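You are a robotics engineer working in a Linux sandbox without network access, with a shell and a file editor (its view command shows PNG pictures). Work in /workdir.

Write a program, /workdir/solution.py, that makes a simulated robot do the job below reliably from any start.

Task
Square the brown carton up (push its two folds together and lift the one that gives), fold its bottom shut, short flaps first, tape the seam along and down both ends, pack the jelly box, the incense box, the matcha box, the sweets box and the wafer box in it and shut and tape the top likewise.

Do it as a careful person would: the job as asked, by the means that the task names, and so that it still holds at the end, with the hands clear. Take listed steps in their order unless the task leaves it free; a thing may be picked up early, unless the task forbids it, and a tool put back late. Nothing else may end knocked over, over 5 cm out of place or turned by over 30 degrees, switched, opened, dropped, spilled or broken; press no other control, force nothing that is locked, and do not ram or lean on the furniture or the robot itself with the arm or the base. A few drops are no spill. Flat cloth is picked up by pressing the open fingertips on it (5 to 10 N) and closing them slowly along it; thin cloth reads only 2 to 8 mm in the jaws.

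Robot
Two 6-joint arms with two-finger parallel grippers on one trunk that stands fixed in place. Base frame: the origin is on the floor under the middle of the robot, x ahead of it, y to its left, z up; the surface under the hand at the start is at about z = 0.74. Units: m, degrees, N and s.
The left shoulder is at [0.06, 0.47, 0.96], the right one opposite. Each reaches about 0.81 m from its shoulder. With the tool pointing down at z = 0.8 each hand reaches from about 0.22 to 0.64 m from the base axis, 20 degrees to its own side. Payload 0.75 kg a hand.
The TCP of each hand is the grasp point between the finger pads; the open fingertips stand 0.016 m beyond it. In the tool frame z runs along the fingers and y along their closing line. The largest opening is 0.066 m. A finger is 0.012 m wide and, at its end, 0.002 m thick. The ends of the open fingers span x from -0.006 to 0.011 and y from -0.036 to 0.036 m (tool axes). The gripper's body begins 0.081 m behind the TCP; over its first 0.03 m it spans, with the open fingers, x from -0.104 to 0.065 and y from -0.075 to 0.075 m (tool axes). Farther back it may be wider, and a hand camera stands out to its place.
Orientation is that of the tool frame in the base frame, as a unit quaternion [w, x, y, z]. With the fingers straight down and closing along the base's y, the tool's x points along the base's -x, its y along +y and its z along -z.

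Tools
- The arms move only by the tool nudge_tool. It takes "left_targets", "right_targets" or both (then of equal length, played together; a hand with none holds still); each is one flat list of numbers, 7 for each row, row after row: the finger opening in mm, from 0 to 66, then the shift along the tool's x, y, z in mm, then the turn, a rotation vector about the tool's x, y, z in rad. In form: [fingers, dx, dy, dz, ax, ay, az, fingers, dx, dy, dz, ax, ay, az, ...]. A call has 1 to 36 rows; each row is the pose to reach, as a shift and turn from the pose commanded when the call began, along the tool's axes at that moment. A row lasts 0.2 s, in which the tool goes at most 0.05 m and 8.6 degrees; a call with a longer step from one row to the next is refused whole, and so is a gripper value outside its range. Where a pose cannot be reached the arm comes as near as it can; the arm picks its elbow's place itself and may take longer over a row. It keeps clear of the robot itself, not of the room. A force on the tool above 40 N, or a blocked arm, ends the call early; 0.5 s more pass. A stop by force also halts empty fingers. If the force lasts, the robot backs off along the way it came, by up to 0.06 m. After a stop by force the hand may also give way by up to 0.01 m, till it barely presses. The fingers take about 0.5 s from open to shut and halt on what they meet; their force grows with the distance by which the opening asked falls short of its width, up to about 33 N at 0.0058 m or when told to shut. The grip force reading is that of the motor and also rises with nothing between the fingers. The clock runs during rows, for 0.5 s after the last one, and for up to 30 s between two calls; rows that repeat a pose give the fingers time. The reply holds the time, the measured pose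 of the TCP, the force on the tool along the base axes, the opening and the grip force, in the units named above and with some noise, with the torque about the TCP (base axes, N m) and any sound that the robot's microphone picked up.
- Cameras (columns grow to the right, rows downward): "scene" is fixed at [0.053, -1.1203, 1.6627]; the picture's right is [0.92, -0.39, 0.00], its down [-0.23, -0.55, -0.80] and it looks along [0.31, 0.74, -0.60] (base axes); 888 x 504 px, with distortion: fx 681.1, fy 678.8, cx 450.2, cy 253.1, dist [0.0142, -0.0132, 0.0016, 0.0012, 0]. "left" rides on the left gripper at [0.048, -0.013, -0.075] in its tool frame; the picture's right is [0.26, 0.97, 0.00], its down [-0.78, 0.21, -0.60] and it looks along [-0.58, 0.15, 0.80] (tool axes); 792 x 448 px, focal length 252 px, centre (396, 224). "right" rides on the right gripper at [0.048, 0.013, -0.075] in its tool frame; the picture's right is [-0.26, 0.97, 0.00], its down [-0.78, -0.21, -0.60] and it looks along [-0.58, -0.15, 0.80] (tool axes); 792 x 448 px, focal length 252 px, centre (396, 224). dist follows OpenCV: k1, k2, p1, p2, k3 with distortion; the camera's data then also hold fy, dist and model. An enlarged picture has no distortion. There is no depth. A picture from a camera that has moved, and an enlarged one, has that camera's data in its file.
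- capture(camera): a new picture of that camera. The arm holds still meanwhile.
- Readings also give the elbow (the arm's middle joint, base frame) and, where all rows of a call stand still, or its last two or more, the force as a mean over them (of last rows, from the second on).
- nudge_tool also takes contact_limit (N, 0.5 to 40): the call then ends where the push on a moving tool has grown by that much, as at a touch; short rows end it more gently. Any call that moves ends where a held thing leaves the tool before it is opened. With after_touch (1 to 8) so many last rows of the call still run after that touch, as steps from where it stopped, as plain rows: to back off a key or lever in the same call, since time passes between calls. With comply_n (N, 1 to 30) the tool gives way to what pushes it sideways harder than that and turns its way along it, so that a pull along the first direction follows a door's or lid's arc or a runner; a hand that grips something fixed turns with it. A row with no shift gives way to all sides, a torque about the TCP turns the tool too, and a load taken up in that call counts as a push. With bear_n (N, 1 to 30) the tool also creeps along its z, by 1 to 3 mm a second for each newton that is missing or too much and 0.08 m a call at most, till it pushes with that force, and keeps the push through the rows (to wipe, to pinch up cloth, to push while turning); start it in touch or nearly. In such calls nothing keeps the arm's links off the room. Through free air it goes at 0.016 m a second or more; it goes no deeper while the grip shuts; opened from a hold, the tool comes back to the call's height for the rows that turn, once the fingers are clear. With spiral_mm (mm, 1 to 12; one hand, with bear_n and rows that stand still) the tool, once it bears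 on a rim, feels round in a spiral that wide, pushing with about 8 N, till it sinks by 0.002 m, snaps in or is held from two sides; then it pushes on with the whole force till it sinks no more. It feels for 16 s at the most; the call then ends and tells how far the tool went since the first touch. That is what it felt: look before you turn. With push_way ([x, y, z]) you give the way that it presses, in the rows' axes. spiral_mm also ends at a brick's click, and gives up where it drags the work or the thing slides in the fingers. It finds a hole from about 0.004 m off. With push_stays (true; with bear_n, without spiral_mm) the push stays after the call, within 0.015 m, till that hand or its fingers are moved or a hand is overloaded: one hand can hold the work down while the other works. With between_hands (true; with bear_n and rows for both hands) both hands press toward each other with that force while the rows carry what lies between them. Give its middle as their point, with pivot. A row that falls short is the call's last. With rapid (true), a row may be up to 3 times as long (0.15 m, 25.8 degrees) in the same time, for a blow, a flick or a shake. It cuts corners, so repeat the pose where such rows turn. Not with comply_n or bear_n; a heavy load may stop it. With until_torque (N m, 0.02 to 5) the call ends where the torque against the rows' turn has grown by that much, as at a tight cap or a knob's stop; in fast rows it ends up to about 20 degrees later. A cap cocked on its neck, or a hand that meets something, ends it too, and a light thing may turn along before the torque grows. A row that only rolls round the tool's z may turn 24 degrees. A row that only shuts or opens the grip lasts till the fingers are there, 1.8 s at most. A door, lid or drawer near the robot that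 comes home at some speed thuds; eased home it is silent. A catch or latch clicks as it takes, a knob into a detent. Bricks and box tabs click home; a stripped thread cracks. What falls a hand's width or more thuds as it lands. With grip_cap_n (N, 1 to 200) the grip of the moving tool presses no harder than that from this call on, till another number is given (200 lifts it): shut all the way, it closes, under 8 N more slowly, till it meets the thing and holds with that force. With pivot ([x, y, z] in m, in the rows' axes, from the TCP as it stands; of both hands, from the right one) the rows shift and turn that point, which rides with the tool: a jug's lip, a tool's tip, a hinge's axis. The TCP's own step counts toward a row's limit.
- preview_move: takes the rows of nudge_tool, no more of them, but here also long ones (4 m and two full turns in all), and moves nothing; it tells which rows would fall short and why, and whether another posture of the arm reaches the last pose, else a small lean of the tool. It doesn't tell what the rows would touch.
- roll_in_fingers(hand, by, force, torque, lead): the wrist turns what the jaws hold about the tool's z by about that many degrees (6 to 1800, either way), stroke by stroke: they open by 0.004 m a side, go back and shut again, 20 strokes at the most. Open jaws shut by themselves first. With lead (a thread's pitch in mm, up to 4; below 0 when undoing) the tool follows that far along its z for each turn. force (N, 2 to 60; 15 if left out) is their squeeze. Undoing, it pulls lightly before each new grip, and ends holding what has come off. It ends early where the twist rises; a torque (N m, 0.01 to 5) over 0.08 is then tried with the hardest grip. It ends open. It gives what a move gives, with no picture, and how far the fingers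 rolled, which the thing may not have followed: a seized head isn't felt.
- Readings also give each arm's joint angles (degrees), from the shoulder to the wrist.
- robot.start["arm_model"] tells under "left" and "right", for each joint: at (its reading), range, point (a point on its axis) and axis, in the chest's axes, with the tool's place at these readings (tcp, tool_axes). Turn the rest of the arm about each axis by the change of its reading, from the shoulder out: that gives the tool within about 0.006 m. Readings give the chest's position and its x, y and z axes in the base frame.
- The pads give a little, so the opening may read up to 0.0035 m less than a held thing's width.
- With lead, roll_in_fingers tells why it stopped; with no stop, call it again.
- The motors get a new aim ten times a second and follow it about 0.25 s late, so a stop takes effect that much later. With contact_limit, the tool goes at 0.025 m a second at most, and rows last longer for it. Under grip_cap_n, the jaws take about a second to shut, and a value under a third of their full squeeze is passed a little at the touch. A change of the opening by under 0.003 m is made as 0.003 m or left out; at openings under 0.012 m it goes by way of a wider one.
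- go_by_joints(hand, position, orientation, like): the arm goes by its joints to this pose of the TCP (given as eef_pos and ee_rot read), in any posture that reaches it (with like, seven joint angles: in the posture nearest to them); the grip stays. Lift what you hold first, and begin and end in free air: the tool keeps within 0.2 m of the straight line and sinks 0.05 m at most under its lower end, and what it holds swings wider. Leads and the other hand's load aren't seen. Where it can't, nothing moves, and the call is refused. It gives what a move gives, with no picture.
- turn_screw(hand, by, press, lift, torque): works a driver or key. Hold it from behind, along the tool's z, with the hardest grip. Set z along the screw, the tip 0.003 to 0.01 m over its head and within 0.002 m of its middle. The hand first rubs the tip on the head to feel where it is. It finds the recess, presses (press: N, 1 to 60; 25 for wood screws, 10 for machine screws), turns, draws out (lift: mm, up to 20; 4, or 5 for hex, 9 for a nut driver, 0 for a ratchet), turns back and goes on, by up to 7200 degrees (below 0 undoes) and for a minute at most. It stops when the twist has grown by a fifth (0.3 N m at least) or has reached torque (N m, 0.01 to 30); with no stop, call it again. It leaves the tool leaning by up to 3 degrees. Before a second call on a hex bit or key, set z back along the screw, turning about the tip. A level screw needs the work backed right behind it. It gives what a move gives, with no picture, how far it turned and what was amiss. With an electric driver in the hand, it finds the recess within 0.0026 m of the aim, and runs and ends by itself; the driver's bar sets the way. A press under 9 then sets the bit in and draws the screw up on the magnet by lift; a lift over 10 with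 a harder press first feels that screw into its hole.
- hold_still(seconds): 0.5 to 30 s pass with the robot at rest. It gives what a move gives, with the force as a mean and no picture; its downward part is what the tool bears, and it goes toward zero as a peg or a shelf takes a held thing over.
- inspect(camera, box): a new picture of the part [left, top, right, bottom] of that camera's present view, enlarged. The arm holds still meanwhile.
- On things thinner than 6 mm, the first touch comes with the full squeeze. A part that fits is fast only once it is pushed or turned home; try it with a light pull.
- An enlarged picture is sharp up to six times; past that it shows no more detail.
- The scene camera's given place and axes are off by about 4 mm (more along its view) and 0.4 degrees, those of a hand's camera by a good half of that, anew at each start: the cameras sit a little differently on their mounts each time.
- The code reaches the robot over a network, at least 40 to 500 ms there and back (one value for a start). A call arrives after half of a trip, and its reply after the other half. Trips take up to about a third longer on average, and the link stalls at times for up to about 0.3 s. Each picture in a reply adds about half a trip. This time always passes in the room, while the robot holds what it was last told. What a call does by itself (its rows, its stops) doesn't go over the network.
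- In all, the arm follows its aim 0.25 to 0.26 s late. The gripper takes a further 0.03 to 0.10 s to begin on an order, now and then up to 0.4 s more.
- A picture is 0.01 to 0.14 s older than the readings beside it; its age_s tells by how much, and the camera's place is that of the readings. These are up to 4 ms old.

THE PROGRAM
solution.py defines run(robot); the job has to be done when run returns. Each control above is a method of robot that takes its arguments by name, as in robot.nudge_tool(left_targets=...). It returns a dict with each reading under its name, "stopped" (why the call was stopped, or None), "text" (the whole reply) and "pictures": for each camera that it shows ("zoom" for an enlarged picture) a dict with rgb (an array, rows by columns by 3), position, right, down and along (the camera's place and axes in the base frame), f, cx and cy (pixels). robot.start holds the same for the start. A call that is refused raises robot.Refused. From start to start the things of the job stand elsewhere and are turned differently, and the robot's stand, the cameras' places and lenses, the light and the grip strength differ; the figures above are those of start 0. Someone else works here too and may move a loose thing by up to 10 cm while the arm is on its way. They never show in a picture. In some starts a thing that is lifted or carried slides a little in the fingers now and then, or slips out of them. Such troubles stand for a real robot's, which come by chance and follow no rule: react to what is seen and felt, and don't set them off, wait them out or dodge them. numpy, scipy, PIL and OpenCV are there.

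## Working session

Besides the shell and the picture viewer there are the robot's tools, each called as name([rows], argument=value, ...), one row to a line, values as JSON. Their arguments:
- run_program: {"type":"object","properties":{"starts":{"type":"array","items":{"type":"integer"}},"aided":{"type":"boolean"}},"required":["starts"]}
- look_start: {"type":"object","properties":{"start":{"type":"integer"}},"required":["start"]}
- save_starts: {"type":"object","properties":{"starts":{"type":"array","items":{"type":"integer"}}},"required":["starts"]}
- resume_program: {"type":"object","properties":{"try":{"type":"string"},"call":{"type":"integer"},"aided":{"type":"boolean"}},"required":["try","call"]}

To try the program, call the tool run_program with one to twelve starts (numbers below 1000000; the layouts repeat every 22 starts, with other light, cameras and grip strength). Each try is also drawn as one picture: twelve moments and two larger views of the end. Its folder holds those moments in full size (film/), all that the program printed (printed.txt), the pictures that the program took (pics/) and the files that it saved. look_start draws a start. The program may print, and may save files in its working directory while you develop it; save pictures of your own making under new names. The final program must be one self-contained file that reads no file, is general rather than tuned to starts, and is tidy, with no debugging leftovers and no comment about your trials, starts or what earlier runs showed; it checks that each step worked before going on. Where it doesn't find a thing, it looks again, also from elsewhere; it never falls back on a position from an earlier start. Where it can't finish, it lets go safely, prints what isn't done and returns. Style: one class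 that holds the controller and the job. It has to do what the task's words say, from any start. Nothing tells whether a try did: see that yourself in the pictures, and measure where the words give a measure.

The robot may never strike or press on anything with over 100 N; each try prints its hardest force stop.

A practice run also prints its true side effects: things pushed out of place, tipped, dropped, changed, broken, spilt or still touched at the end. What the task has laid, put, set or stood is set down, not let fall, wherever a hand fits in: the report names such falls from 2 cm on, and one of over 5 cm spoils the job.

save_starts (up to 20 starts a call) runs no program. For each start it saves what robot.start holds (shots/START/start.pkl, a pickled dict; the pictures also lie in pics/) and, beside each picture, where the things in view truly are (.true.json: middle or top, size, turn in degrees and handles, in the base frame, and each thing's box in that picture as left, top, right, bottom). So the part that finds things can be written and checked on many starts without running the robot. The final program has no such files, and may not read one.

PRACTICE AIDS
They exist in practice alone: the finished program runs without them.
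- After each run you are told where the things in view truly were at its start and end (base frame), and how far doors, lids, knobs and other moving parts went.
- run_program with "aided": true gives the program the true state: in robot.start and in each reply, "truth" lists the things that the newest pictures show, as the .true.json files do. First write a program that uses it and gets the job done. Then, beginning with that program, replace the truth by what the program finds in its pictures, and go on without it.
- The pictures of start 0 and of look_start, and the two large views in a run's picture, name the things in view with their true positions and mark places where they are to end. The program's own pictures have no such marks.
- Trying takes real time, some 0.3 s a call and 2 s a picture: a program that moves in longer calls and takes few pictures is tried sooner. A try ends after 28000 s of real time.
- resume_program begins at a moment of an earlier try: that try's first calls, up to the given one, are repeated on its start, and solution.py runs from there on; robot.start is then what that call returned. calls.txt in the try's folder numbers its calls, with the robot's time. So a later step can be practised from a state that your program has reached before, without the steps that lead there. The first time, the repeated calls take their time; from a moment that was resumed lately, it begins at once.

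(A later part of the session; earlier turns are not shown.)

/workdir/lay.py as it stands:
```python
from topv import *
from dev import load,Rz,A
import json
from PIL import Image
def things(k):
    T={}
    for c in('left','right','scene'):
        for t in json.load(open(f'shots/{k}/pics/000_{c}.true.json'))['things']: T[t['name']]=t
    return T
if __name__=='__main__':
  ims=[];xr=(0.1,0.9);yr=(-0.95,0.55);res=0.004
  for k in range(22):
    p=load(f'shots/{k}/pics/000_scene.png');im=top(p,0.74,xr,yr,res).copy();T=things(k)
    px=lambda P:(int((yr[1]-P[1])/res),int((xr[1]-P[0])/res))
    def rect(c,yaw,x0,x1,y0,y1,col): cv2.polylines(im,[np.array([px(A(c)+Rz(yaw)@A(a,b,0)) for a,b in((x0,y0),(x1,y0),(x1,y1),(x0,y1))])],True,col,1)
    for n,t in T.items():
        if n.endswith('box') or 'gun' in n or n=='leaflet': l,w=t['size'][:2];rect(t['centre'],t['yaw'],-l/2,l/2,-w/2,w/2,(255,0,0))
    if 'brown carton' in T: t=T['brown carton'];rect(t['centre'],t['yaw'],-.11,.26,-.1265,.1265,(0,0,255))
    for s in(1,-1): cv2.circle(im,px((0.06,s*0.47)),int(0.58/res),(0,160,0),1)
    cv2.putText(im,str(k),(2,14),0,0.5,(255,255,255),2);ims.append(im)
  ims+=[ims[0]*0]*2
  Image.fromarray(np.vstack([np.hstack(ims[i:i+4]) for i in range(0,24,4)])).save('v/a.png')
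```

```bash
cd /workdir && cat src/c_calibrate.py src/e_boxes.py
```

```text
    # ------------------------------------------------------------ calibration

    def find_flat(self, views):
        """Where on the table the views show the flat carton, or None."""
        _, rough = search(lying_carton, vec(0.45, -0.2, 0), (0.2, 0.4, 90), (0.016, 0.016, 7), views)
        turned = vec(*rough[:2] + WIDTH * heading(rough[2])[:2], rough[2] + 180)
        options = []
        for guess in (rough, turned):
            score, guess = search(lying_carton, guess, (0.024, 0.024, 8), (0.004, 0.004, 1.5), views)
            found = fit(lying_carton, guess, (0.01, 0.01, 3), views, windows=(0.008, 0.005))
            options.append((found.share * found.tried, score, found.values))
        _, score, values = max(options, key=lambda option: option[0])
        return vec(*values[:2], wrap(values[2])) if score > 0.2 else None

    @staticmethod
    def sight_flat(view, flat, rough):
        """The turn about the camera and the shift by which the flat carton seems to be moved."""
        shape, eye = lying_carton(flat), view.pose[:3, 3]

        def motion(values):
            return pose(eye + values[3:], spin(values[:3])) @ pose(-eye)
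        guess = np.zeros(6)
        if rough:
            tilts = np.arange(-9, 9.1, 1.0)
            turns = [np.r_[view.pose[:3, :3] @ turn, 0, 0, 0]
                     for turn in itertools.product(tilts, tilts, tilts[1::2])]
            guess = turns[colour_scores(view, shape, [], np.array(list(map(motion, turns))),
                                        0.007).argmax()]
        return fit(lambda values: placed(motion(values), shape), guess, (3,) * 3 + (0.02,) * 3, [view],
                   windows=(0.012, 0.008, 0.005, 0.004, 0.003) if rough else (0.005, 0.004, 0.003))

    def adjust(self, sightings, flats):
        """Fit the errors of both arms, and the carton's places, to the sightings of it."""
        spread = np.r_[np.tile(np.repeat((1, 3, 0.5, 0.005, 0.25, 0.0022), 3), 2),
                       np.tile((0.03, 0.03, 3), len(flats))]
        middle = np.r_[np.zeros(36), np.ravel(flats)]
        floor = np.diag(np.repeat((0.08, 0.0005), 3) ** 2)
        weights = [np.linalg.cholesky(np.linalg.inv(2 * np.linalg.inv(found.information) + floor)).T
                   for _, found in sightings]

        def residuals(scaled):
            values, result = middle + scaled * spread, []
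            for (view, found), weight in zip(sightings, weights):
                errors = values[:36].reshape(2, 18)[HANDS.index(view.name)]
                motion = (view.pose @ inverse(self.true_camera(view.name, view.joints, view.given, errors))
                          @ level(*values[36:].reshape(-1, 3)[view.round])
                          @ inverse(level(*flats[view.round])))
                eye = view.pose[:3, 3]
                miss = weight @ (np.r_[spin_of(motion[:3, :3]), apply(motion, eye) - eye] - found.values)
                result.append(miss / (1 + miss @ miss / 25) ** 0.25)
            return np.concatenate(result + [scaled])
        solution = least_squares(residuals, np.zeros(len(middle)), max_nfev=15)
        values = middle + solution.x * spread
        for hand, errors in zip(HANDS, values[:36].reshape(2, 18)):
            self.arms[hand].errors = errors
        return list(values[36:].reshape(-1, 3))

    def calibrate(self, flat, count):
        """Learn the arms' errors from so many more views of the flat carton, which lies near flat."""
        self.note_lying(vec(*flat[:3], FLAT))
        self.flats.append(flat[:3])
        self.gauge += self.gauge_views(count)
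        for rough in (len(self.flats) == 1, False, False):
            sightings = []
            for view in self.gauge:
                view.pose = self.true_camera(view.name, view.joints, view.given)
                found = self.sight_flat(view, self.flats[view.round], rough)
                if found.tried > 60 and found.share > 0.6:
                    sightings.append((view, found))
            self.flats = self.adjust(sightings, self.flats)
        for hand in HANDS:
            if sum(view.name == hand and view.round == len(self.flats) - 1
                   for view, _ in sightings) < count / 2:
                raise RuntimeError(f'the {hand} camera did not see the flat carton often enough')
        self.note_lying(vec(*self.flats[-1], FLAT))

    def gauge_views(self, count):
        """So many pictures of the flat carton from each hand, in postures that differ much."""
        target, views = lying(*self.flats[-1], FLAT)[:3, 3], []
        for hand in HANDS:
            self.go_home(OTHER[hand])
            options = self.viewpoints(hand, target, bearing(target - SHOULDER[hand]), 58, 0.38, 2.5, 140)
            options = [joints for _, joints in sorted(options, key=lambda option: option[0])[:80]]
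            chosen = options[:1]
            while 0 < len(chosen) < count:
                chosen.append(max(options, key=lambda q: min(norm((q - p) * (2, 2, 2, 1, 1.5, 0.5))
                                                             for p in chosen)))
            while chosen:
                ways = [np.abs(joints - self.arms[hand].joints).max() for joints in chosen]
                self.travel(hand, chosen.pop(int(np.argmin(ways))), WIDE)
                views.append(self.picture(hand))
                views[-1].round = len(self.flats) - 1
        for view in views:
            view.table = commonest(self.tints[view.name])
        return views

    def survey(self):
        """Find the flat carton, learn the arms' errors on it, and find the card and the gun."""
        self.things = {'room': [part(level(0.5, -0.2, 0), (0.6, 1.4, 0.16)),
                                part(level(0.81, -0.25, 0), (0.36, 1.0, 0.54))]}
        for view in self.overviews(vec(0.45, -0.3, TABLE), vec(0.45, -0.1, TABLE)):
            flat = self.find_flat([view])
            if flat is not None:
                break
        else:
            raise RuntimeError('the flat carton was not found')
        self.flats, self.gauge = [], []
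        self.calibrate(flat, 9)
        if view.name == 'scene':
            self.scene_error = level(*self.flats[0]) @ inverse(level(*flat)) @ self.scene_error
        card = search(standing_card, vec(0.72, -0.25, 0), (0.12, 0.33, 18), (0.015, 0.03, 6), self.gauge)[1]
        score, card = search(standing_card, card, (0.015, 0.03, 6), (0.005, 0.006, 2), self.gauge)
        if score > 0.5:
            self.things['card'] = standing_card(card)
        self.gun_home = self.find_gun()
        self.find_boxes(*BOXES)
        del self.things['room']

    def find_gun(self):
        """Where the gun lies, from a close look."""
        target = vec(0.5, -0.62, TABLE)
        for spread in (0.6, 1.5, 2.5):
            self.go_home('left')
            views = [self.look('right', target, 0, 75, 0.42, spread)]
            found = locate(lying_gun, vec(0.42, -0.62, 0), (0.2, 0.25, 60), views)
            if found.score > 0.3:
                target = apply(level(*found.values), 0.08 * X)
                views.append(self.look('right', target, found.values[2], 80, 0.27, spread))
                found = locate(lying_gun, found.values, (0.024, 0.024, 10), views)
                if found.score > 0.7 and found.share > 0.6:
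                    frame = level(*found.values, TABLE + GUN_HEIGHT)
                    self.things['gun'] = placed(frame, GUN + GUN_NOSE)
                    return frame
        raise RuntimeError('the tape gun was not found')

    # ------------------------------------------------------------ the boxes on the table

    def note_box(self, name, size, values):
        self.boxes[name] = SimpleNamespace(size=size, values=values,
                                           frame=level(*values, TABLE + size[2] / 2))
        self.things[name] = [part(self.boxes[name].frame, size)]

    def spot_box(self, name, views, guess, reach):
        """Note where the views show a box, flat or on its side, and tell whether they do."""
        length, width, height = BOXES[name]
        others, options = self.obstacles(name, 'room'), []
        for size in ((length, width, height), (length, height, width)):
            found = locate(functools.partial(lying_box, name, size), guess, reach, views, others)
            apart = distance(outline_points(lying_box(name, size, found.values), 3), others) > -0.008
            if found.score > 0.3 and found.tried > 25 and found.share > 0.55 and apart:
                options.append((found.share - 0.15 * (size[2] > size[1]), size, found.values))
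                if found.share > 0.8:
                    break
        if options:
            self.note_box(name, *max(options, key=lambda option: option[0])[1:])
        return bool(options)

    def find_boxes(self, *names):
        """Search the table for these boxes, from one place after another."""
        missing = list(names)
        self.go_home(*HANDS, posture=ASIDE)
        for name in names:
            self.things.pop(name, None)
        targets = [vec(x, y, TABLE) for x, y in ((0.45, 0.08), (0.55, -0.1), (0.33, 0.1), (0.55, 0.2))]
        for view in self.overviews(*targets):
            for name in tuple(missing):
                if self.spot_box(name, [view], vec(0.48, 0, 0), (0.28, 0.42, 90)):
                    missing.remove(name)
            if not missing:
                return
        raise RuntimeError(f'the {missing[0]} box was not found')

    def review_boxes(self, hand, name):
        """Look at a box and its neighbours from close by, and tell whether it was still there."""
        view, place = self.picture(hand), self.boxes[name].values
        for other, box in list(self.boxes.items()):
            if other != name and other in self.things and norm((box.values - place)[:2]) < 0.13:
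                self.spot_box(other, [view], box.values, (0.012, 0.012, 0))
        there = self.spot_box(name, [view], place, (0.036, 0.036, 30))
        if not there:
            self.find_boxes(name)
        return there

    @staticmethod
    def box_grips():
        """Tool poses that take a box by its long sides, in its frame, the plainest first."""
        leans = sorted(itertools.product((0, 12, -12, 24, -24, 35, 45), (0, 5, -5)),
                       key=lambda lean: abs(lean[0]) + 6 * abs(lean[1]))
        return [tips_at(0.002 * Z, about_z(turn) @ spin(roll * X) @ leaning(X, tilt), 0.012)
                for tilt, roll in leans for turn in (0, 180)]

    @staticmethod
    def box_way(tool):
        """The way to a tool pose at a box, from where the camera sees it well."""
        return [shifted(tool, 0.09 * unit(0.5 * Z - tool[:3, 2])), tool]

    def jaws_for(self, name):
        return min(self.boxes[name].size[1] + 0.016, WIDE)

    def can_hold(self, hand, name, values, grip):
        """Whether the hand can come to a box that lies at x, y, yaw and lift it."""
        tool = level(*values, self.boxes[name].frame[2, 3]) @ grip
        return self.is_open(hand, self.box_way(tool) + [shifted(tool, 0.07 * Z)],
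                            self.jaws_for(name), (name,))

    def is_vacant(self, name, values):
        shape = lying_box(name, self.boxes[name].size, values)
        return distance(outline_points(shape, 5), self.obstacles(name)) > 0.01

    def plan_shift(self, name, hands, places):
        """A hand, a grip and one of the places, so that the box can be carried there."""
        for hand in hands:
            held = list(itertools.islice((grip for grip in self.box_grips() if self.can_hold(
                hand, name, self.boxes[name].values, grip)), 8))
            for grip, place, turn in itertools.product(held, places, (0, 180)):
                if self.can_hold(hand, name, place + (0, 0, turn), grip):
                    return functools.partial(self.shift_box, name, hand, grip, place + (0, 0, turn))
        return None

    def plan_direct(self, name):
        return self.is_vacant(name, SLOTS[name]) and self.plan_shift(name, ['left'], [SLOTS[name]])

    def plan_relay(self, name):
        """Carry a box to a free place at which the left hand takes it from straight above."""
        if self.boxes[name].values[1] < 0.12 and not self.is_vacant(name, SLOTS[name]):
            return None
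        stops = [vec(x, y, yaw) for x, y in ((0.35, 0.02), (0.39, 0.03), (0.32, -0.01), (0.33, 0.06),
                                             (0.42, 0.06), (0.38, 0.09), (0.46, 0.09))
                 for yaw in (-50, 55, 0, 90, 25, -25)]
        return self.plan_shift(name, HANDS, [
            stop for stop in stops if self.is_vacant(name, stop)
            and any(self.can_hold('left', name, stop, grip) for grip in self.box_grips()[:2])])

    def plan_tug(self, name):
        """Pinch a far box near its end, askew if need be, and pull it closer along the table."""
        box = self.boxes[name]
        for skew, (tilt, roll), hand, turn in itertools.product(
                (0, 12, -12, 22, -22), ((35, 0), (45, 0), (52, 0), (35, 10), (35, -10), (45, 8), (45, -8)),
                HANDS, (0, 180)):
            grip = pose((0, 0, 0), about_z(turn)) @ tips_at(
                vec(0.016 - box.size[0] / 2, 0, 0.002), about_z(skew) @ spin(roll * X) @ leaning(-X, tilt), 0.012)
            inward = (SHOULDER[hand] - box.frame[:3, 3]) * (1, 1, 0)
            if norm(inward) > 0.6 and self.can_hold(hand, name, box.values, grip):
                pulls = [length * heading(bearing(inward) + aside)
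                         for length in (0.09, 0.06, 0.03) for aside in (0, 30, -30, 55, -55)]
                pulls = [pull for pull in pulls if self.is_vacant(name, box.values + pull)
                         and self.can_hold(hand, name, box.values + pull, grip)]
                good = (pull for pull in pulls if any(self.can_hold(hand, name, box.values + pull, plain)
                                                      for plain in self.box_grips()))
                if pulls:
                    return functools.partial(self.tug_box, name, hand, grip, next(good, pulls[0]))
        return None

    def swept(self, name, way):
        """The places through which shut fingers push a box along their way."""
        values, size = self.boxes[name].values.copy(), vec(*self.boxes[name].size)
        fingers = lattice((16, -3, 9, -2.5, 2.5), (-58, -29, 29, -33, 33), (2, 2, 30))
        for tool in way:
            for _ in range(2):
                points = apply(inverse(level(*values)) @ tool, fingers)
                points = points[points[:, 2] < size[2]]
                depths = size[:2] / 2 - np.abs(points[:, :2])
                k = depths.min(1).argmax()
                if depths[k].min() > 0:
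                    push = np.eye(3)[depths[k].argmin()] * -np.sign(points[k])
                    lever, inertia = cross(points[k], push)[2], size[:2] @ size[:2] / 7
                    slide = depths[k].min() / (1 + lever ** 2 / inertia)
                    values += vec(*(about_z(values[2]) @ push * slide)[:2],
                                  math.degrees(slide * lever / inertia))
            yield values.copy()

    def plan_sweep(self, name):
        """Nudge a box from the side, so that it lies better for one of the hands."""
        def remoteness(values):
            return min(max(norm((values + 0.13 * end * heading(values[2]) - SHOULDER[hand])[:2]),
                           3 * norm((values - SHOULDER[hand])[:2]) - 1.54) + 0.015 * (hand == 'right')
                       for hand in HANDS for end in (1, -1))

        box, others, options = self.boxes[name], self.obstacles(name), []
        for hand, side, (tilt, hook), deeper in itertools.product(
                HANDS, (1, -1), ((34, 0), (46, 0), (40, 20), (52, 20)), np.arange(-0.04, 0.035, 0.01)):
            out = bearing(box.frame[:3, 3] - SHOULDER[hand])
            middle = tips_at(vec(*box.values[:2], TABLE + 0.018) + deeper * heading(out),
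                             leaning(-heading(out + side * hook), tilt))
            if not self.postures(hand, middle):
                continue
            way = [shifted(middle, along * heading(out + side * (90 + hook / 2)))
                   for along in np.arange(-0.09, 0.08, 0.003)]
            places = list(self.swept(name, way))
            first = max(0, sum((place == box.values).all() for place in places) - 5)
            for last in range(first + 8, len(way), 2):
                if distance(outline_points(lying_box(name, box.size, places[last]), 3), others) < 0.003:
                    break
                options.append((remoteness(places[last]) + 0.0003 * (last - first), hand, places[last],
                                [shifted(way[first], 0.06 * Z), way[first], way[last], way[last - 4],
                                 shifted(way[last - 4], 0.06 * Z)]))
        for cost, hand, place, way in sorted(options, key=lambda option: option[0]):
            if cost < remoteness(box.values) and self.is_open(hand, way, 0, (name,)):
                return functools.partial(self.sweep_box, name, hand, way, place)
        return None

    def sweep_box(self, name, hand, way, place):
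        self.go_home(OTHER[hand])
        before = self.boxes[name].values
        self.look(hand, self.boxes[name].frame[:3, 3], bearing(way[0][:3, 2]), 50, 0.25, 0.6)
        if self.review_boxes(hand, name) and norm((self.boxes[name].values - before)[:2]) < 0.006:
            self.enter({hand: way}, 0)
            self.move(hand, *way[1:], speed=0.06)
            self.note_box(name, self.boxes[name].size, place)
            self.look(hand, self.boxes[name].frame[:3, 3], bearing(way[-1][:3, 2]), 50, 0.25, 0.6)
            self.review_boxes(hand, name)

    def take_box(self, hand, name, grip):
        """Come down to a box in steps, looking at each, and grip it unless it has moved."""
        way = self.box_way(self.boxes[name].frame @ grip)
        self.go_home(OTHER[hand])
        self.enter({hand: way + [shifted(way[-1], 0.07 * Z)]}, self.jaws_for(name))
        for station in (1, 3):
            before = self.boxes[name]
            if not self.review_boxes(hand, name):
                return False
            box = self.boxes[name]
            shift, turn = offset(before.frame, box.frame)
            if norm(shift) > 0.02 or norm(turn) > 12 or not self.can_hold(hand, name, box.values, grip):
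                return False
            self.move(hand, between(*self.box_way(box.frame @ grip), 4)[station], speed=0.08, hold=1)
        self.grip(hand, 0, grip_cap_n=8)
        self.check_hold(hand, name)
        del self.things[name]
        self.arms[hand].load = [part(inverse(grip), box.size)]
        return True

    def check_hold(self, hand, name):
        if not -0.008 < self.read_opening(hand) - self.boxes[name].size[1] < 0.008:
            raise RuntimeError(f'the {name} box is not in the fingers')

    def leave_box(self, hand, name, place):
        self.arms[hand].load = []
        self.note_box(name, self.boxes[name].size, place)
        self.grip(hand, self.jaws_for(name), grip_cap_n=200)
        self.move(hand, self.box_way(self.aim(hand))[0])
        self.review_boxes(hand, name)

    def shift_box(self, name, hand, grip, place):
        if self.take_box(hand, name, grip):
            tool = level(*place, self.boxes[name].frame[2, 3]) @ grip
            self.shift(hand, 0.07 * Z, speed=0.1)
            self.enter({hand: [shifted(tool, 0.07 * Z), tool, self.box_way(tool)[0]]})
            self.check_hold(hand, name)
            self.move(hand, tool, speed=0.07, hold=1)
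            self.leave_box(hand, name, place)

    def tug_box(self, name, hand, grip, pull):
        if self.take_box(hand, name, grip):
            self.shift(hand, pull, speed=0.05)
            self.leave_box(hand, name, self.boxes[name].values + pull)

    def is_parked(self, name):
        miss = self.boxes[name].values - SLOTS[name]
        return abs(miss[0]) < 0.007 and abs(miss[1]) < 0.02 and abs(wrap(miss[2], 180)) < 8

    def clear_boxes(self):
        """Set the boxes side by side, out of the carton's way and within easy reach."""
        for _ in range(25):
            names = sorted((name for name in BOXES if not self.is_parked(name)),
                           key=lambda name: norm(self.boxes[name].frame[:3, 3] - SHOULDER['left']))
            if not names:
                return
            planners = self.plan_direct, self.plan_relay, self.plan_tug, self.plan_sweep
            plans = (planner(name) for planner in planners for name in names)
            step = next(filter(None, plans), None)
            if step is None:
                raise RuntimeError(f'the {names[0]} box cannot be reached')
            try:
                step()
            except RuntimeError as trouble:
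                self.recover(trouble)
                self.find_boxes(*names)
        raise RuntimeError('the boxes could not be set aside')
```

```bash
cd /workdir && cat src/f_square.py lab.py solution.py dry.py
```

```text
    # ------------------------------------------------------------ squaring the carton up

    def note_lying(self, values):
        self.lying = values
        self.things['carton'] = lying_carton(values)

    def carton_views(self, hands, target, pitch=50, reach=0.38, spread=0.7):
        return [self.look(hand, target, 42 * SIDE[hand], pitch, reach, spread) for hand in hands]

    def see_lying(self, hands, corners):
        """Find the lying carton again, and how far it is open."""
        others = self.obstacles('carton')
        for reach, spread in (((0.05, 0.05, 20), 0.7), ((0.15, 0.15, 60), 2.0)):
            views = self.carton_views(hands, lying(*self.lying)[:3, 3], 58, 0.4, spread)
            options = []
            for corner in corners:
                _, guess = search(lying_carton, vec(*self.lying[:3], corner), reach, (0.012, 0.012, 5),
                                  views, others)
                options.append(search(lying_carton, guess, (0.012, 0.012, 5), (0.004, 0.004, 1.6),
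                                      views, others))
            score, guess = max(options, key=lambda option: option[0])
            found = fit(lying_carton, guess, (0.008, 0.008, 3, 8 if guess[3] > FLAT else 0.01), views,
                        others, (0.012, 0.008, 0.005, 0.003, 0.002))
            if score > 0.25 * len(views) and found.share > 0.5:
                return self.note_lying(found.values)
        raise RuntimeError('the lying carton was not found')

    def drag_flat(self, goal, press):
        """Slide the flat carton toward x, y, yaw under the open fingers of the right hand.

        It only turns while it slides, so small circles lengthen the way where that is needed.
        """
        spot = vec(0.085, 0, 2 * BOARD)
        start, end = (apply(level(*values[:3]), spot) for values in (self.lying, goal))
        turn = wrap(goal[2] - self.lying[2])
        loops = max(0, math.ceil((abs(turn) * 0.007 - norm(end - start)) / 0.09))
        points = list(np.linspace(start, end, 6))
        points += [end + 0.015 * (heading(angle) - X) for angle in range(45, 360 * loops + 1, 45)]
        lengths = np.cumsum([0] + [norm(b - a) + 1e-4 for a, b in zip(points, points[1:])])
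        ways = []
        for facing in range(0, 360, 45):
            way = [tips_at(point - press * Z, leaning(heading(facing + turn * length / lengths[-1]), 0),
                           0.016) for point, length in zip(points, lengths)]
            ways.append([shifted(way[0], 0.06 * Z), *way, shifted(way[-1], 0.06 * Z)])
        way = max(ways, key=lambda way: min(self.entry('right', way[:7] + way[-2:])[0], 10)
                  + way[1][0, 0] + way[-1][0, 0])
        self.enter({'right': way}, WIDE)
        self.move('right', way[1], speed=0.06)
        self.move('right', *way[2:], speed=0.08)
        self.note_lying(vec(*goal, FLAT))

    @staticmethod
    def anchor_way(flat):
        """The left hand's way to where its shut fingers stand on the table behind the near fold."""
        frame = level(*flat[:3])
        tool = frame @ tips_at(vec(-0.12, 0, 0.002), axes(X * sin(48) - Z * cos(48), -Y), 0.016)
        return [shifted(tool, frame[:3, :3] @ by) for by in (vec(-0.05, 0, 0.1), vec(-0.008, 0, 0.015))] + [tool]

    @staticmethod
    def pusher(flat, corner, ahead, above=0.0):
        """The right hand with its tips at the far fold, or so far ahead, at this corner angle."""
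        tips = vec(0.1135 + WIDTH * cos(corner) - ahead, 0, 0.0074 + 0.144 * sin(corner) + above)
        return level(*flat[:3]) @ tips_at(tips, leaning(X, 25), 0.016)

    def bring_flat(self):
        """Slide the flat carton to a place at which both hands get at its folds."""
        goals = [vec(x, y, yaw) for yaw in (-90, -80, -100) for y in (-0.15, -0.135)
                 for x in (0.41, 0.385, 0.44, 0.36)]
        rooms = [self.room_at_fold(goal) for goal in goals]
        goal = goals[int(np.argmax(np.minimum(rooms, 0.02)))]
        press = 0.003
        for _ in range(8):
            miss = self.lying[:3] - goal
            if norm(miss[:2]) < 0.01 and abs(wrap(miss[2])) < 4:
                return
            before = self.lying
            try:
                self.drag_flat(goal - (0.02 if abs(wrap(miss[2])) > 35 else 0) * X, press)
            except RuntimeError as trouble:
                self.recover(trouble)
                press -= 0.004
            self.see_lying(['right'], [FLAT])
            if norm(((self.lying - before) * (1, 1, 0.002, 0))) < 0.3 * norm(miss * (1, 1, 0.002)):
                press += 0.002
        raise RuntimeError('the flat carton does not slide')

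    def room_at_fold(self, flat):
        tool = self.pusher(flat, 0, -0.017)
        return distance(apply(tool, np.concatenate(hand_hulls('right', WIDE))), self.obstacles('carton'))

    def open_flat(self, firmness):
        """Push the folds together, lift the one that gives and bend it past square to its stop."""
        flat, corner = self.lying, max(self.lying[3] - FLAT, 0)
        anchor, near = self.anchor_way(flat), self.pusher(flat, corner, -0.015)
        lift = [self.pusher(flat, angle, firmness) for angle in (corner, 5, 10, 20, 30, 45, 60, 75, 86)
                if angle >= corner]
        bend = [self.pusher(flat, angle, ahead, -0.002) for angle, ahead in (
            (100, 0.018), (115, 0.018), (130, 0.015), (145, 0.008), (155, 0.003), (165, -0.002),
            (150, -0.002), (135, -0.002), (120, -0.002))]
        away = [self.pusher(flat, 110, -0.002, 0.05), self.pusher(flat, 90, -0.05, 0.09)]
        push = [shifted(near, 0.1 * Z), shifted(near, 0.015 * Z), near]
        self.enter({'left': anchor}, 0)
        self.enter({'right': push + lift + bend + away}, WIDE)
        self.follow({'left': anchor[1:2], 'right': push[1:2]})
        self.follow({'left': anchor[2:], 'right': push[2:]}, speed=0.03, hold=1)
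        self.move('right', lift[0], speed=0.03)
        self.move('right', *lift[1:], speed=0.05)
        self.move('left', shifted(anchor[2], 0.02 * Z - 0.05 * heading(flat[2])),
                  shifted(anchor[0], 0.1 * Z - 0.06 * heading(flat[2])))
        self.move('right', *bend[:6], speed=0.05, hold=5)
        self.move('right', *bend[6:], *away, speed=0.08)
        self.note_lying(vec(*flat[:3], 90))

    def square_up(self):
        for firmness in (0.023, 0.028, 0.02, 0.032):
            if self.lying[3] < 10:
                self.bring_flat()
            if len(self.flats) < 2:
                self.calibrate(self.lying, 5)
            self.open_flat(firmness)
            self.see_lying(HANDS, [FLAT, 20, 35, 50, 65, 80, 90, 100])
            if abs(self.lying[3] - 90) < 7:
                return
        raise RuntimeError('the carton does not stay square')

    def stand_up(self):
        """Pinch the upper wall of the lying tube and stand the tube up, its bottom upward."""
        start = lying(*self.lying)
        grip = pose(vec(0, WIDTH / 2 * sin(self.lying[3]) - BOARD / 2, LONG_HINGE)
                    + X * WIDTH / 2 * cos(self.lying[3]), axes(-Z - 0.05 * Y, X))
        raised = [pose((0.42, -0.13, 0.905), about_y(pitch) @ lying(0, 0, -90, 90)[:3, :3])
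                  for pitch in range(0, 91, 15)]
        ways = []
        for sense, half in itertools.product((1, -1), (0, 180)):
            turned = [level(*(vec(0.42, -0.13, -90) + k * vec(BENCH[0] - 0.42, 0.13, 180 * sense)), 0.9)
                      for k in np.linspace(0, 1, 7)[1:]]
            way = [frame @ grip @ pose((0, 0, 0), about_z(half)) for frame in
                   [start @ pose(0.1 * Z), start, shifted(start, 0.03 * Z), *raised, *turned,
                    level(*BENCH[:2], 90, ON_FLAPS - 0.001)]]
            ways.append(way + [shifted(way[-1], 0.1 * Z)])
        way = max(ways, key=lambda way: self.entry('right', way)[0])
        self.go_home('left')
        self.enter({'right': way}, 0.04)
        self.move('right', way[1], speed=0.08)
        self.grip('right', 0)
        self.move('right', way[2], speed=0.08)
        self.move('right', *way[3:-2], speed=0.1)
        self.move('right', way[-2], speed=0.05)
        self.grip('right', 0.03)
        self.move('right', way[-1])
"dev harness: logs calls, pictures and truth around prog.Packer"
import sys,pickle,time,glob,traceback
sys.path.insert(0,'/workdir')
from prog import *
import prog
np.set_printoptions(precision=4,suppress=True,linewidth=170)
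fm=lambda v,n=0:'None' if v is None else ','.join(f'{x:.{n}f}' for x in np.ravel(v))
class Lab(Packer):
    quiet=False
    def __init__(s,robot,state=None):
        if state:
            r,t=state.split(':');s.__dict__.update(pickle.load(open(glob.glob(f'/workdir/runs/{r}_*/st_{t}.pkl')[0],'rb')));s.robot=robot
        else:
            s.n=0;s.T={};s.now={};s.k=0;s.note(robot.start);super().__init__(robot)
    def note(s,r):
        if 'truth' in r: s.now={t['name'].replace('brown carton ',''):t for t in r['truth']};s.T.update(s.now)
        for l in r['text'].split('\n'):
            if any(k in l.lower() for k in('sound','heard','stop','short')) and not l.startswith('stops so') and not(s.quiet and set(l.replace(',','').split()[1:])=={'rip'}): print(f'   !{s.n}',l[:170])
    def call(s,control,**a):
        s.n+=1;r=super().call(control,**a);s.note(r)
        if 'out of reach' in r['text'] or r.get('stopped'): print('     q',*[fm(s.read_joints(h))+' F'+fm(r[h+'_ft_force']) for h in HANDS if h+'_targets' in a])
        return r
    def picture(s,camera):
        v=super().picture(camera);d={k:x for k,x in vars(v).items() if k in('name','given','pose','rgb','focal','centre','dist','joints','table')}
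        d['mask']=np.packbits(np.isnan(v.log[...,0]));d['truth']=dict(s.T);d['now']=list(s.now);d['call']=s.n;d['tag']=getattr(s,'tag','')
        pickle.dump(d,open(f'v{s.n:04d}_{camera}.pkl','wb'));return v
    def save(s,name):
        pickle.dump({k:v for k,v in vars(s).items() if k!='robot'},open(f'st_{name}.pkl','wb'));print(f'[{name} call {s.n} t={s.reply["clock"]:.0f}]')
def loadv(f):
    d=pickle.load(open(f,'rb'));v=SimpleNamespace(**d);v.log=np.log(v.rgb.astype(np.float32)+6);v.log[np.unpackbits(v.mask)[:v.log[...,0].size].reshape(v.log.shape[:2])>0]=np.nan;v.file=f
    v.tint=cv2.GaussianBlur(v.log,(0,0),1.0)@np.float32([[1,1],[-1.9,0],[0.9,-1]]);return v
def views(run,pat='*'):
    V=[loadv(f) for f in sorted(glob.glob(f'/workdir/runs/{run}{"" if "_" in run else "_*"}/v{pat}.pkl'))];t={}
    for v in V:
        if not hasattr(v,'table'):
            L=t.setdefault(v.name,[])
            if len(L)<5: L.append(commonest(table_tints(v,[])))
            v.table=np.median(L,axis=0)
    return V
def draw(v,shape,others=(),col=(0,0,255),im=None):
    im=v.rgb.copy() if im is None else im
    for u in project(v,rims(shape)[0][seen_rims(v,shape,list(others))]):
        if np.abs(u).max()<3000: cv2.circle(im,(int(u[0]*4-2),int(u[1]*4-2)),3,col,-1,cv2.LINE_AA,2)
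    return im
def sheet(ims,cols=3,w=528,crop=None):
    from PIL import Image
    ims=[i[crop[1]:crop[3],crop[0]:crop[2]] if crop else i for i in ims];h=int(w*ims[0].shape[0]/ims[0].shape[1]);ims=[cv2.resize(i,(w,h),interpolation=cv2.INTER_AREA) for i in ims];ims+=[ims[0]*0]*(-len(ims)%cols)
    Image.fromarray(np.vstack([np.hstack(ims[k:k+cols]) for k in range(0,len(ims),cols)])).save('/workdir/v/a.png')
class Fake:
    "kinematic stand-in for the robot"
    class Refused(Exception): pass
    def __init__(s,k):
        s.start=pickle.load(open(f'/workdir/shots/{k}/start.pkl','rb'));s.r={k:v for k,v in s.start.items() if k!='pictures'};s.r['text']='';s.t=0
        s.q={h:np.delete(vec(*s.r[h+'_joint angles']),2) for h in HANDS};s.mount={h:inverse(links(h,s.q[h])[2])@camera_frame(s.start['pictures'][h]) for h in HANDS}
    def out(s):
        for h in HANDS:
            q=s.q[h]+sag(h,s.q[h]);T=links(h,q)[2];s.r[h+'_joint angles']=list(np.insert(q,2,0));s.r[h+'_eef_pos']=list(T[:3,3]);s.r[h+'_ee_rot']=list(np.roll(Rotation.from_matrix(T[:3,:3]).as_quat(),1))
        s.r['clock']=s.t;return dict(s.r)
    def go_by_joints(s,hand,position,orientation,like): q=np.delete(vec(*like),2);s.t+=1+np.abs(q-s.q[hand]).max()/45;s.q[hand]=q;return s.out()
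    def hold_still(s,seconds): s.t+=seconds;return s.out()
    def nudge_tool(s,**a):
        for h in HANDS:
            if h+'_targets' in a:
                T=links(h,s.q[h])[2];rows=np.reshape(a[h+'_targets'],(-1,7))
                for r in rows: s.q[h]=min(solve(h,T@pose(r[1:4]/1000,spin(np.degrees(r[4:])))),key=lambda q:np.abs(q-s.q[h]).max())
                s.r[h+'_opening']=r[0]/1000
        s.t+=0.2*len(rows)+0.8;return s.out()
    def capture(s,camera):
        p=dict(s.start['pictures'][camera])
        if camera in HANDS: T=links(camera,s.q[camera]+sag(camera,s.q[camera]))[2]@s.mount[camera];p.update(position=T[:3,3],right=T[:3,0],down=T[:3,1],along=T[:3,2])
        return dict(pictures={camera:p},text='')
def cal(k):
    V=views(f'065_start{k}');s=Packer(Fake(k));E,flat=pickle.load(open(f'runs/065_start{k}/cal.pkl','rb'))
    for h in HANDS: s.arms[h].errors=E[h] if isinstance(E,dict) else E[HANDS.index(h)]
    for v in V[1:]: v.pose=s.true_camera(v.name,v.joints,v.given)
    return s,V,flat
def cparts(w,fl={}):
    TH=BOARD;e=vec(cos(w),0,sin(w));c0=vec(-.11,0,TH/2);c1=vec(.11,0,TH/2);c2=c1+.15*e;c3=c0+.15*e;out={}
    for n,a,b,hh in(('front',c0,c1,.0505),('right',c1,c2,.0465),('back',c2,c3,.0505),('left',c3,c0,.0465)):
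        t=unit(b-a);inn=np.cross(t,Y);m=(a+b)/2-inn*TH/2;out[n+' wall' if n!='front' else 'brown carton']=m
        for e_,sg in(('top',1),('bottom',-1)):
            k=f'{n} {e_} flap';f=fl.get(k,0);out[k]=m+vec(0,sg*hh,0)+.0382*(vec(0,sg,0)*cos(f)+inn*sin(f))
    return out
def ctrue(N,w0=90):
    "true carton from truth: root, axes, corner, middle"
    w=next((t['now'] if n!='back wall' else 180-t['now'] for n,t in N.items() if n.endswith('wall')),w0)
    P=cparts(w,{n:t['now'] for n,t in N.items() if 'flap' in n});ks=[k for k in P if k in N]
    if len(ks)<3: return None
    A=np.array([P[k] for k in ks]);B=np.array([N[k]['centre'] for k in ks]);R=Rotation.align_vectors(B-B.mean(0),A-A.mean(0))[0].as_matrix();c=B.mean(0)-R@A.mean(0)
    return c,R,w,c+R@vec(.075*cos(w),0,.075*sin(w)+BOARD/2)
def ctext(N):
    r=ctrue(N)
    if r is None: return 'unseen'
    c,R,w,m=r;up=int(np.abs(R[2]).argmax())
    return (f'root {fm(c[:2]*1000)}' if up==2 else f'mid {fm(m*1000)}')+f' yaw {bearing(R[:,0]):.1f} {"-+"[int(R[2,up]>0)]}{"uvn"[up]} tilt {np.degrees(np.arccos(abs(R[2,up]))):.0f} w {w:.0f} '+' '.join(f"{''.join(x[0] for x in n.split()[:2])}={t['now']:.0f}" for n,t in sorted(N.items()) if 'flap' in n and abs(t['now'])>2.5)
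def traced(cls,names):
    "print a line after each of these methods"
    for name,show in names.items():
        def wrapm(f,name,show):
            def g(s,*a,**k):
                try: r=f(s,*a,**k)
                except RuntimeError as e: print(f'#{s.n} {name} RAISED {e}');raise
                x=show(s,r,*a)
                if x is not None: print(f'#{s.n} {name} {x}')
                return r
            return g
        setattr(cls,name,wrapm(getattr(cls,name),name,show))
def boxerr(s,n):
    t=s.T.get(n+' box');b=s.boxes[n]
    return f"{fm((b.values[:2]-t['centre'][:2])*1000)},{wrap(b.values[2]-t['yaw'],180):.0f}"+(f" tilt{t['tilt']}" if t['tilt'] else '') if t else '?'
def gtext(g): z=g[:3,2];return f'{np.degrees(np.arctan2(z[0],-z[2])):.0f}/{np.degrees(np.arcsin(z[1])):.0f}'
traced(Lab,{'shift_box':lambda s,r,n,h,g,p:f'{n} {h[0]} {gtext(g)} off {fm((s.boxes[n].values-p)[:2]*1000)},{wrap((s.boxes[n].values-p)[2],180):.0f} err {boxerr(s,n)}',
 'sweep_box':lambda s,r,n,h,w,p:f'{n} {h[0]} off {fm((s.boxes[n].values-p)[:2]*1000)},{wrap((s.boxes[n].values-p)[2],180):.0f} err {boxerr(s,n)}',
 'tug_box':lambda s,r,n,h,g,p:f'{n} {h[0]} {gtext(g)} pull {fm(p*1000)} now {fm(s.boxes[n].values*(1000,1000,1))} err {boxerr(s,n)}',
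 'find_boxes':lambda s,r,*N:' '.join(f'{n[0]}:{boxerr(s,n)}' for n in N),
 'see_lying':lambda s,r,*a:f'{fm(s.lying*(1000,1000,1,1))} | {ctext(s.now)}','calibrate':lambda s,r,*a:f'{fm(s.lying*(1000,1000,1,1),1)} | {ctext(s.now)}'})
import sys;sys.path.insert(0,'/workdir')
from lab import *
def run(robot):
    s=Lab(robot)
    try:
        s.survey();s.save('survey');s.clear_boxes();s.save('clear');s.square_up();s.save('square');s.stand_up();s.save('stand');s.picture('scene');print(ctext(s.now))
    except RuntimeError as e: print('FAILED',e)
from lab import *
from lay import things
def layout(k):
    T={}
    for j in (k,k+22):
        if j<40: T.update(things(j))
    return T
class Dry(Packer):
    def __init__(s,k,d=(0,0)):
        super().__init__(Fake(k));s.T=T=layout(k);s.log=[]
        s.go_home(*HANDS)
        for n in BOXES: t=T[n+' box'];s.note_box(n,BOXES[n],vec(*np.add(t['centre'][:2],d),t['yaw']))
        f=s.find_flat([s.picture('scene')]) if 'brown carton' not in T else vec(*T['brown carton']['centre'][:2],T['brown carton']['yaw'])
        s.flats=[f];s.things['carton']=lying_carton(f)
        v=s.picture('scene');sc,card=search(standing_card, vec(0.72, -0.25, 0), (0.12, 0.33, 18), (0.01, 0.02, 6), [v]);s.things['card']=standing_card(card-(0.01,0,0))
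    def review_boxes(s,h,n): return True
    def recover(s,t): raise t
    def check_hold(s,h,n): pass
    def shift_box(s,n,h,g,p):
        z=g[:3,2];s.log.append(f'{n[0]}{h[0].upper()}{np.degrees(np.arctan2(z[0],-z[2])):.0f}/{np.degrees(np.arcsin(z[1])):.0f}'+('' if p[1]>0.2 else '>'));super().shift_box(n,h,g,p)
    def sweep_box(s,n,h,w,p): s.log.append(f'{n[0]}{h[0].upper()}~{fm((p-s.boxes[n].values)*(1000,1000,1))}');super().sweep_box(n,h,w,p)
    def tug_box(s,n,h,g,p): s.log.append(f'{n[0]}{h[0].upper()}~tug{gtext(g)}:{norm(p)*1000:.0f}');super().tug_box(n,h,g,p)
if __name__=='__main__':
  for k,d in itertools.product(map(int,sys.argv[1:]),((0.008,-0.008),(0.008,0.008))):
    t0=time.time();s=Dry(k,d)
    try: s.clear_boxes();e=''
    except RuntimeError as x: e=x
    print(k,*[x for x in s.log if x[-3:]!='0/0' and ('~' in x or '>' in x)],e,f'cpu {time.time()-t0:.0f} sim {s.robot.t:.0f}',flush=True)
```

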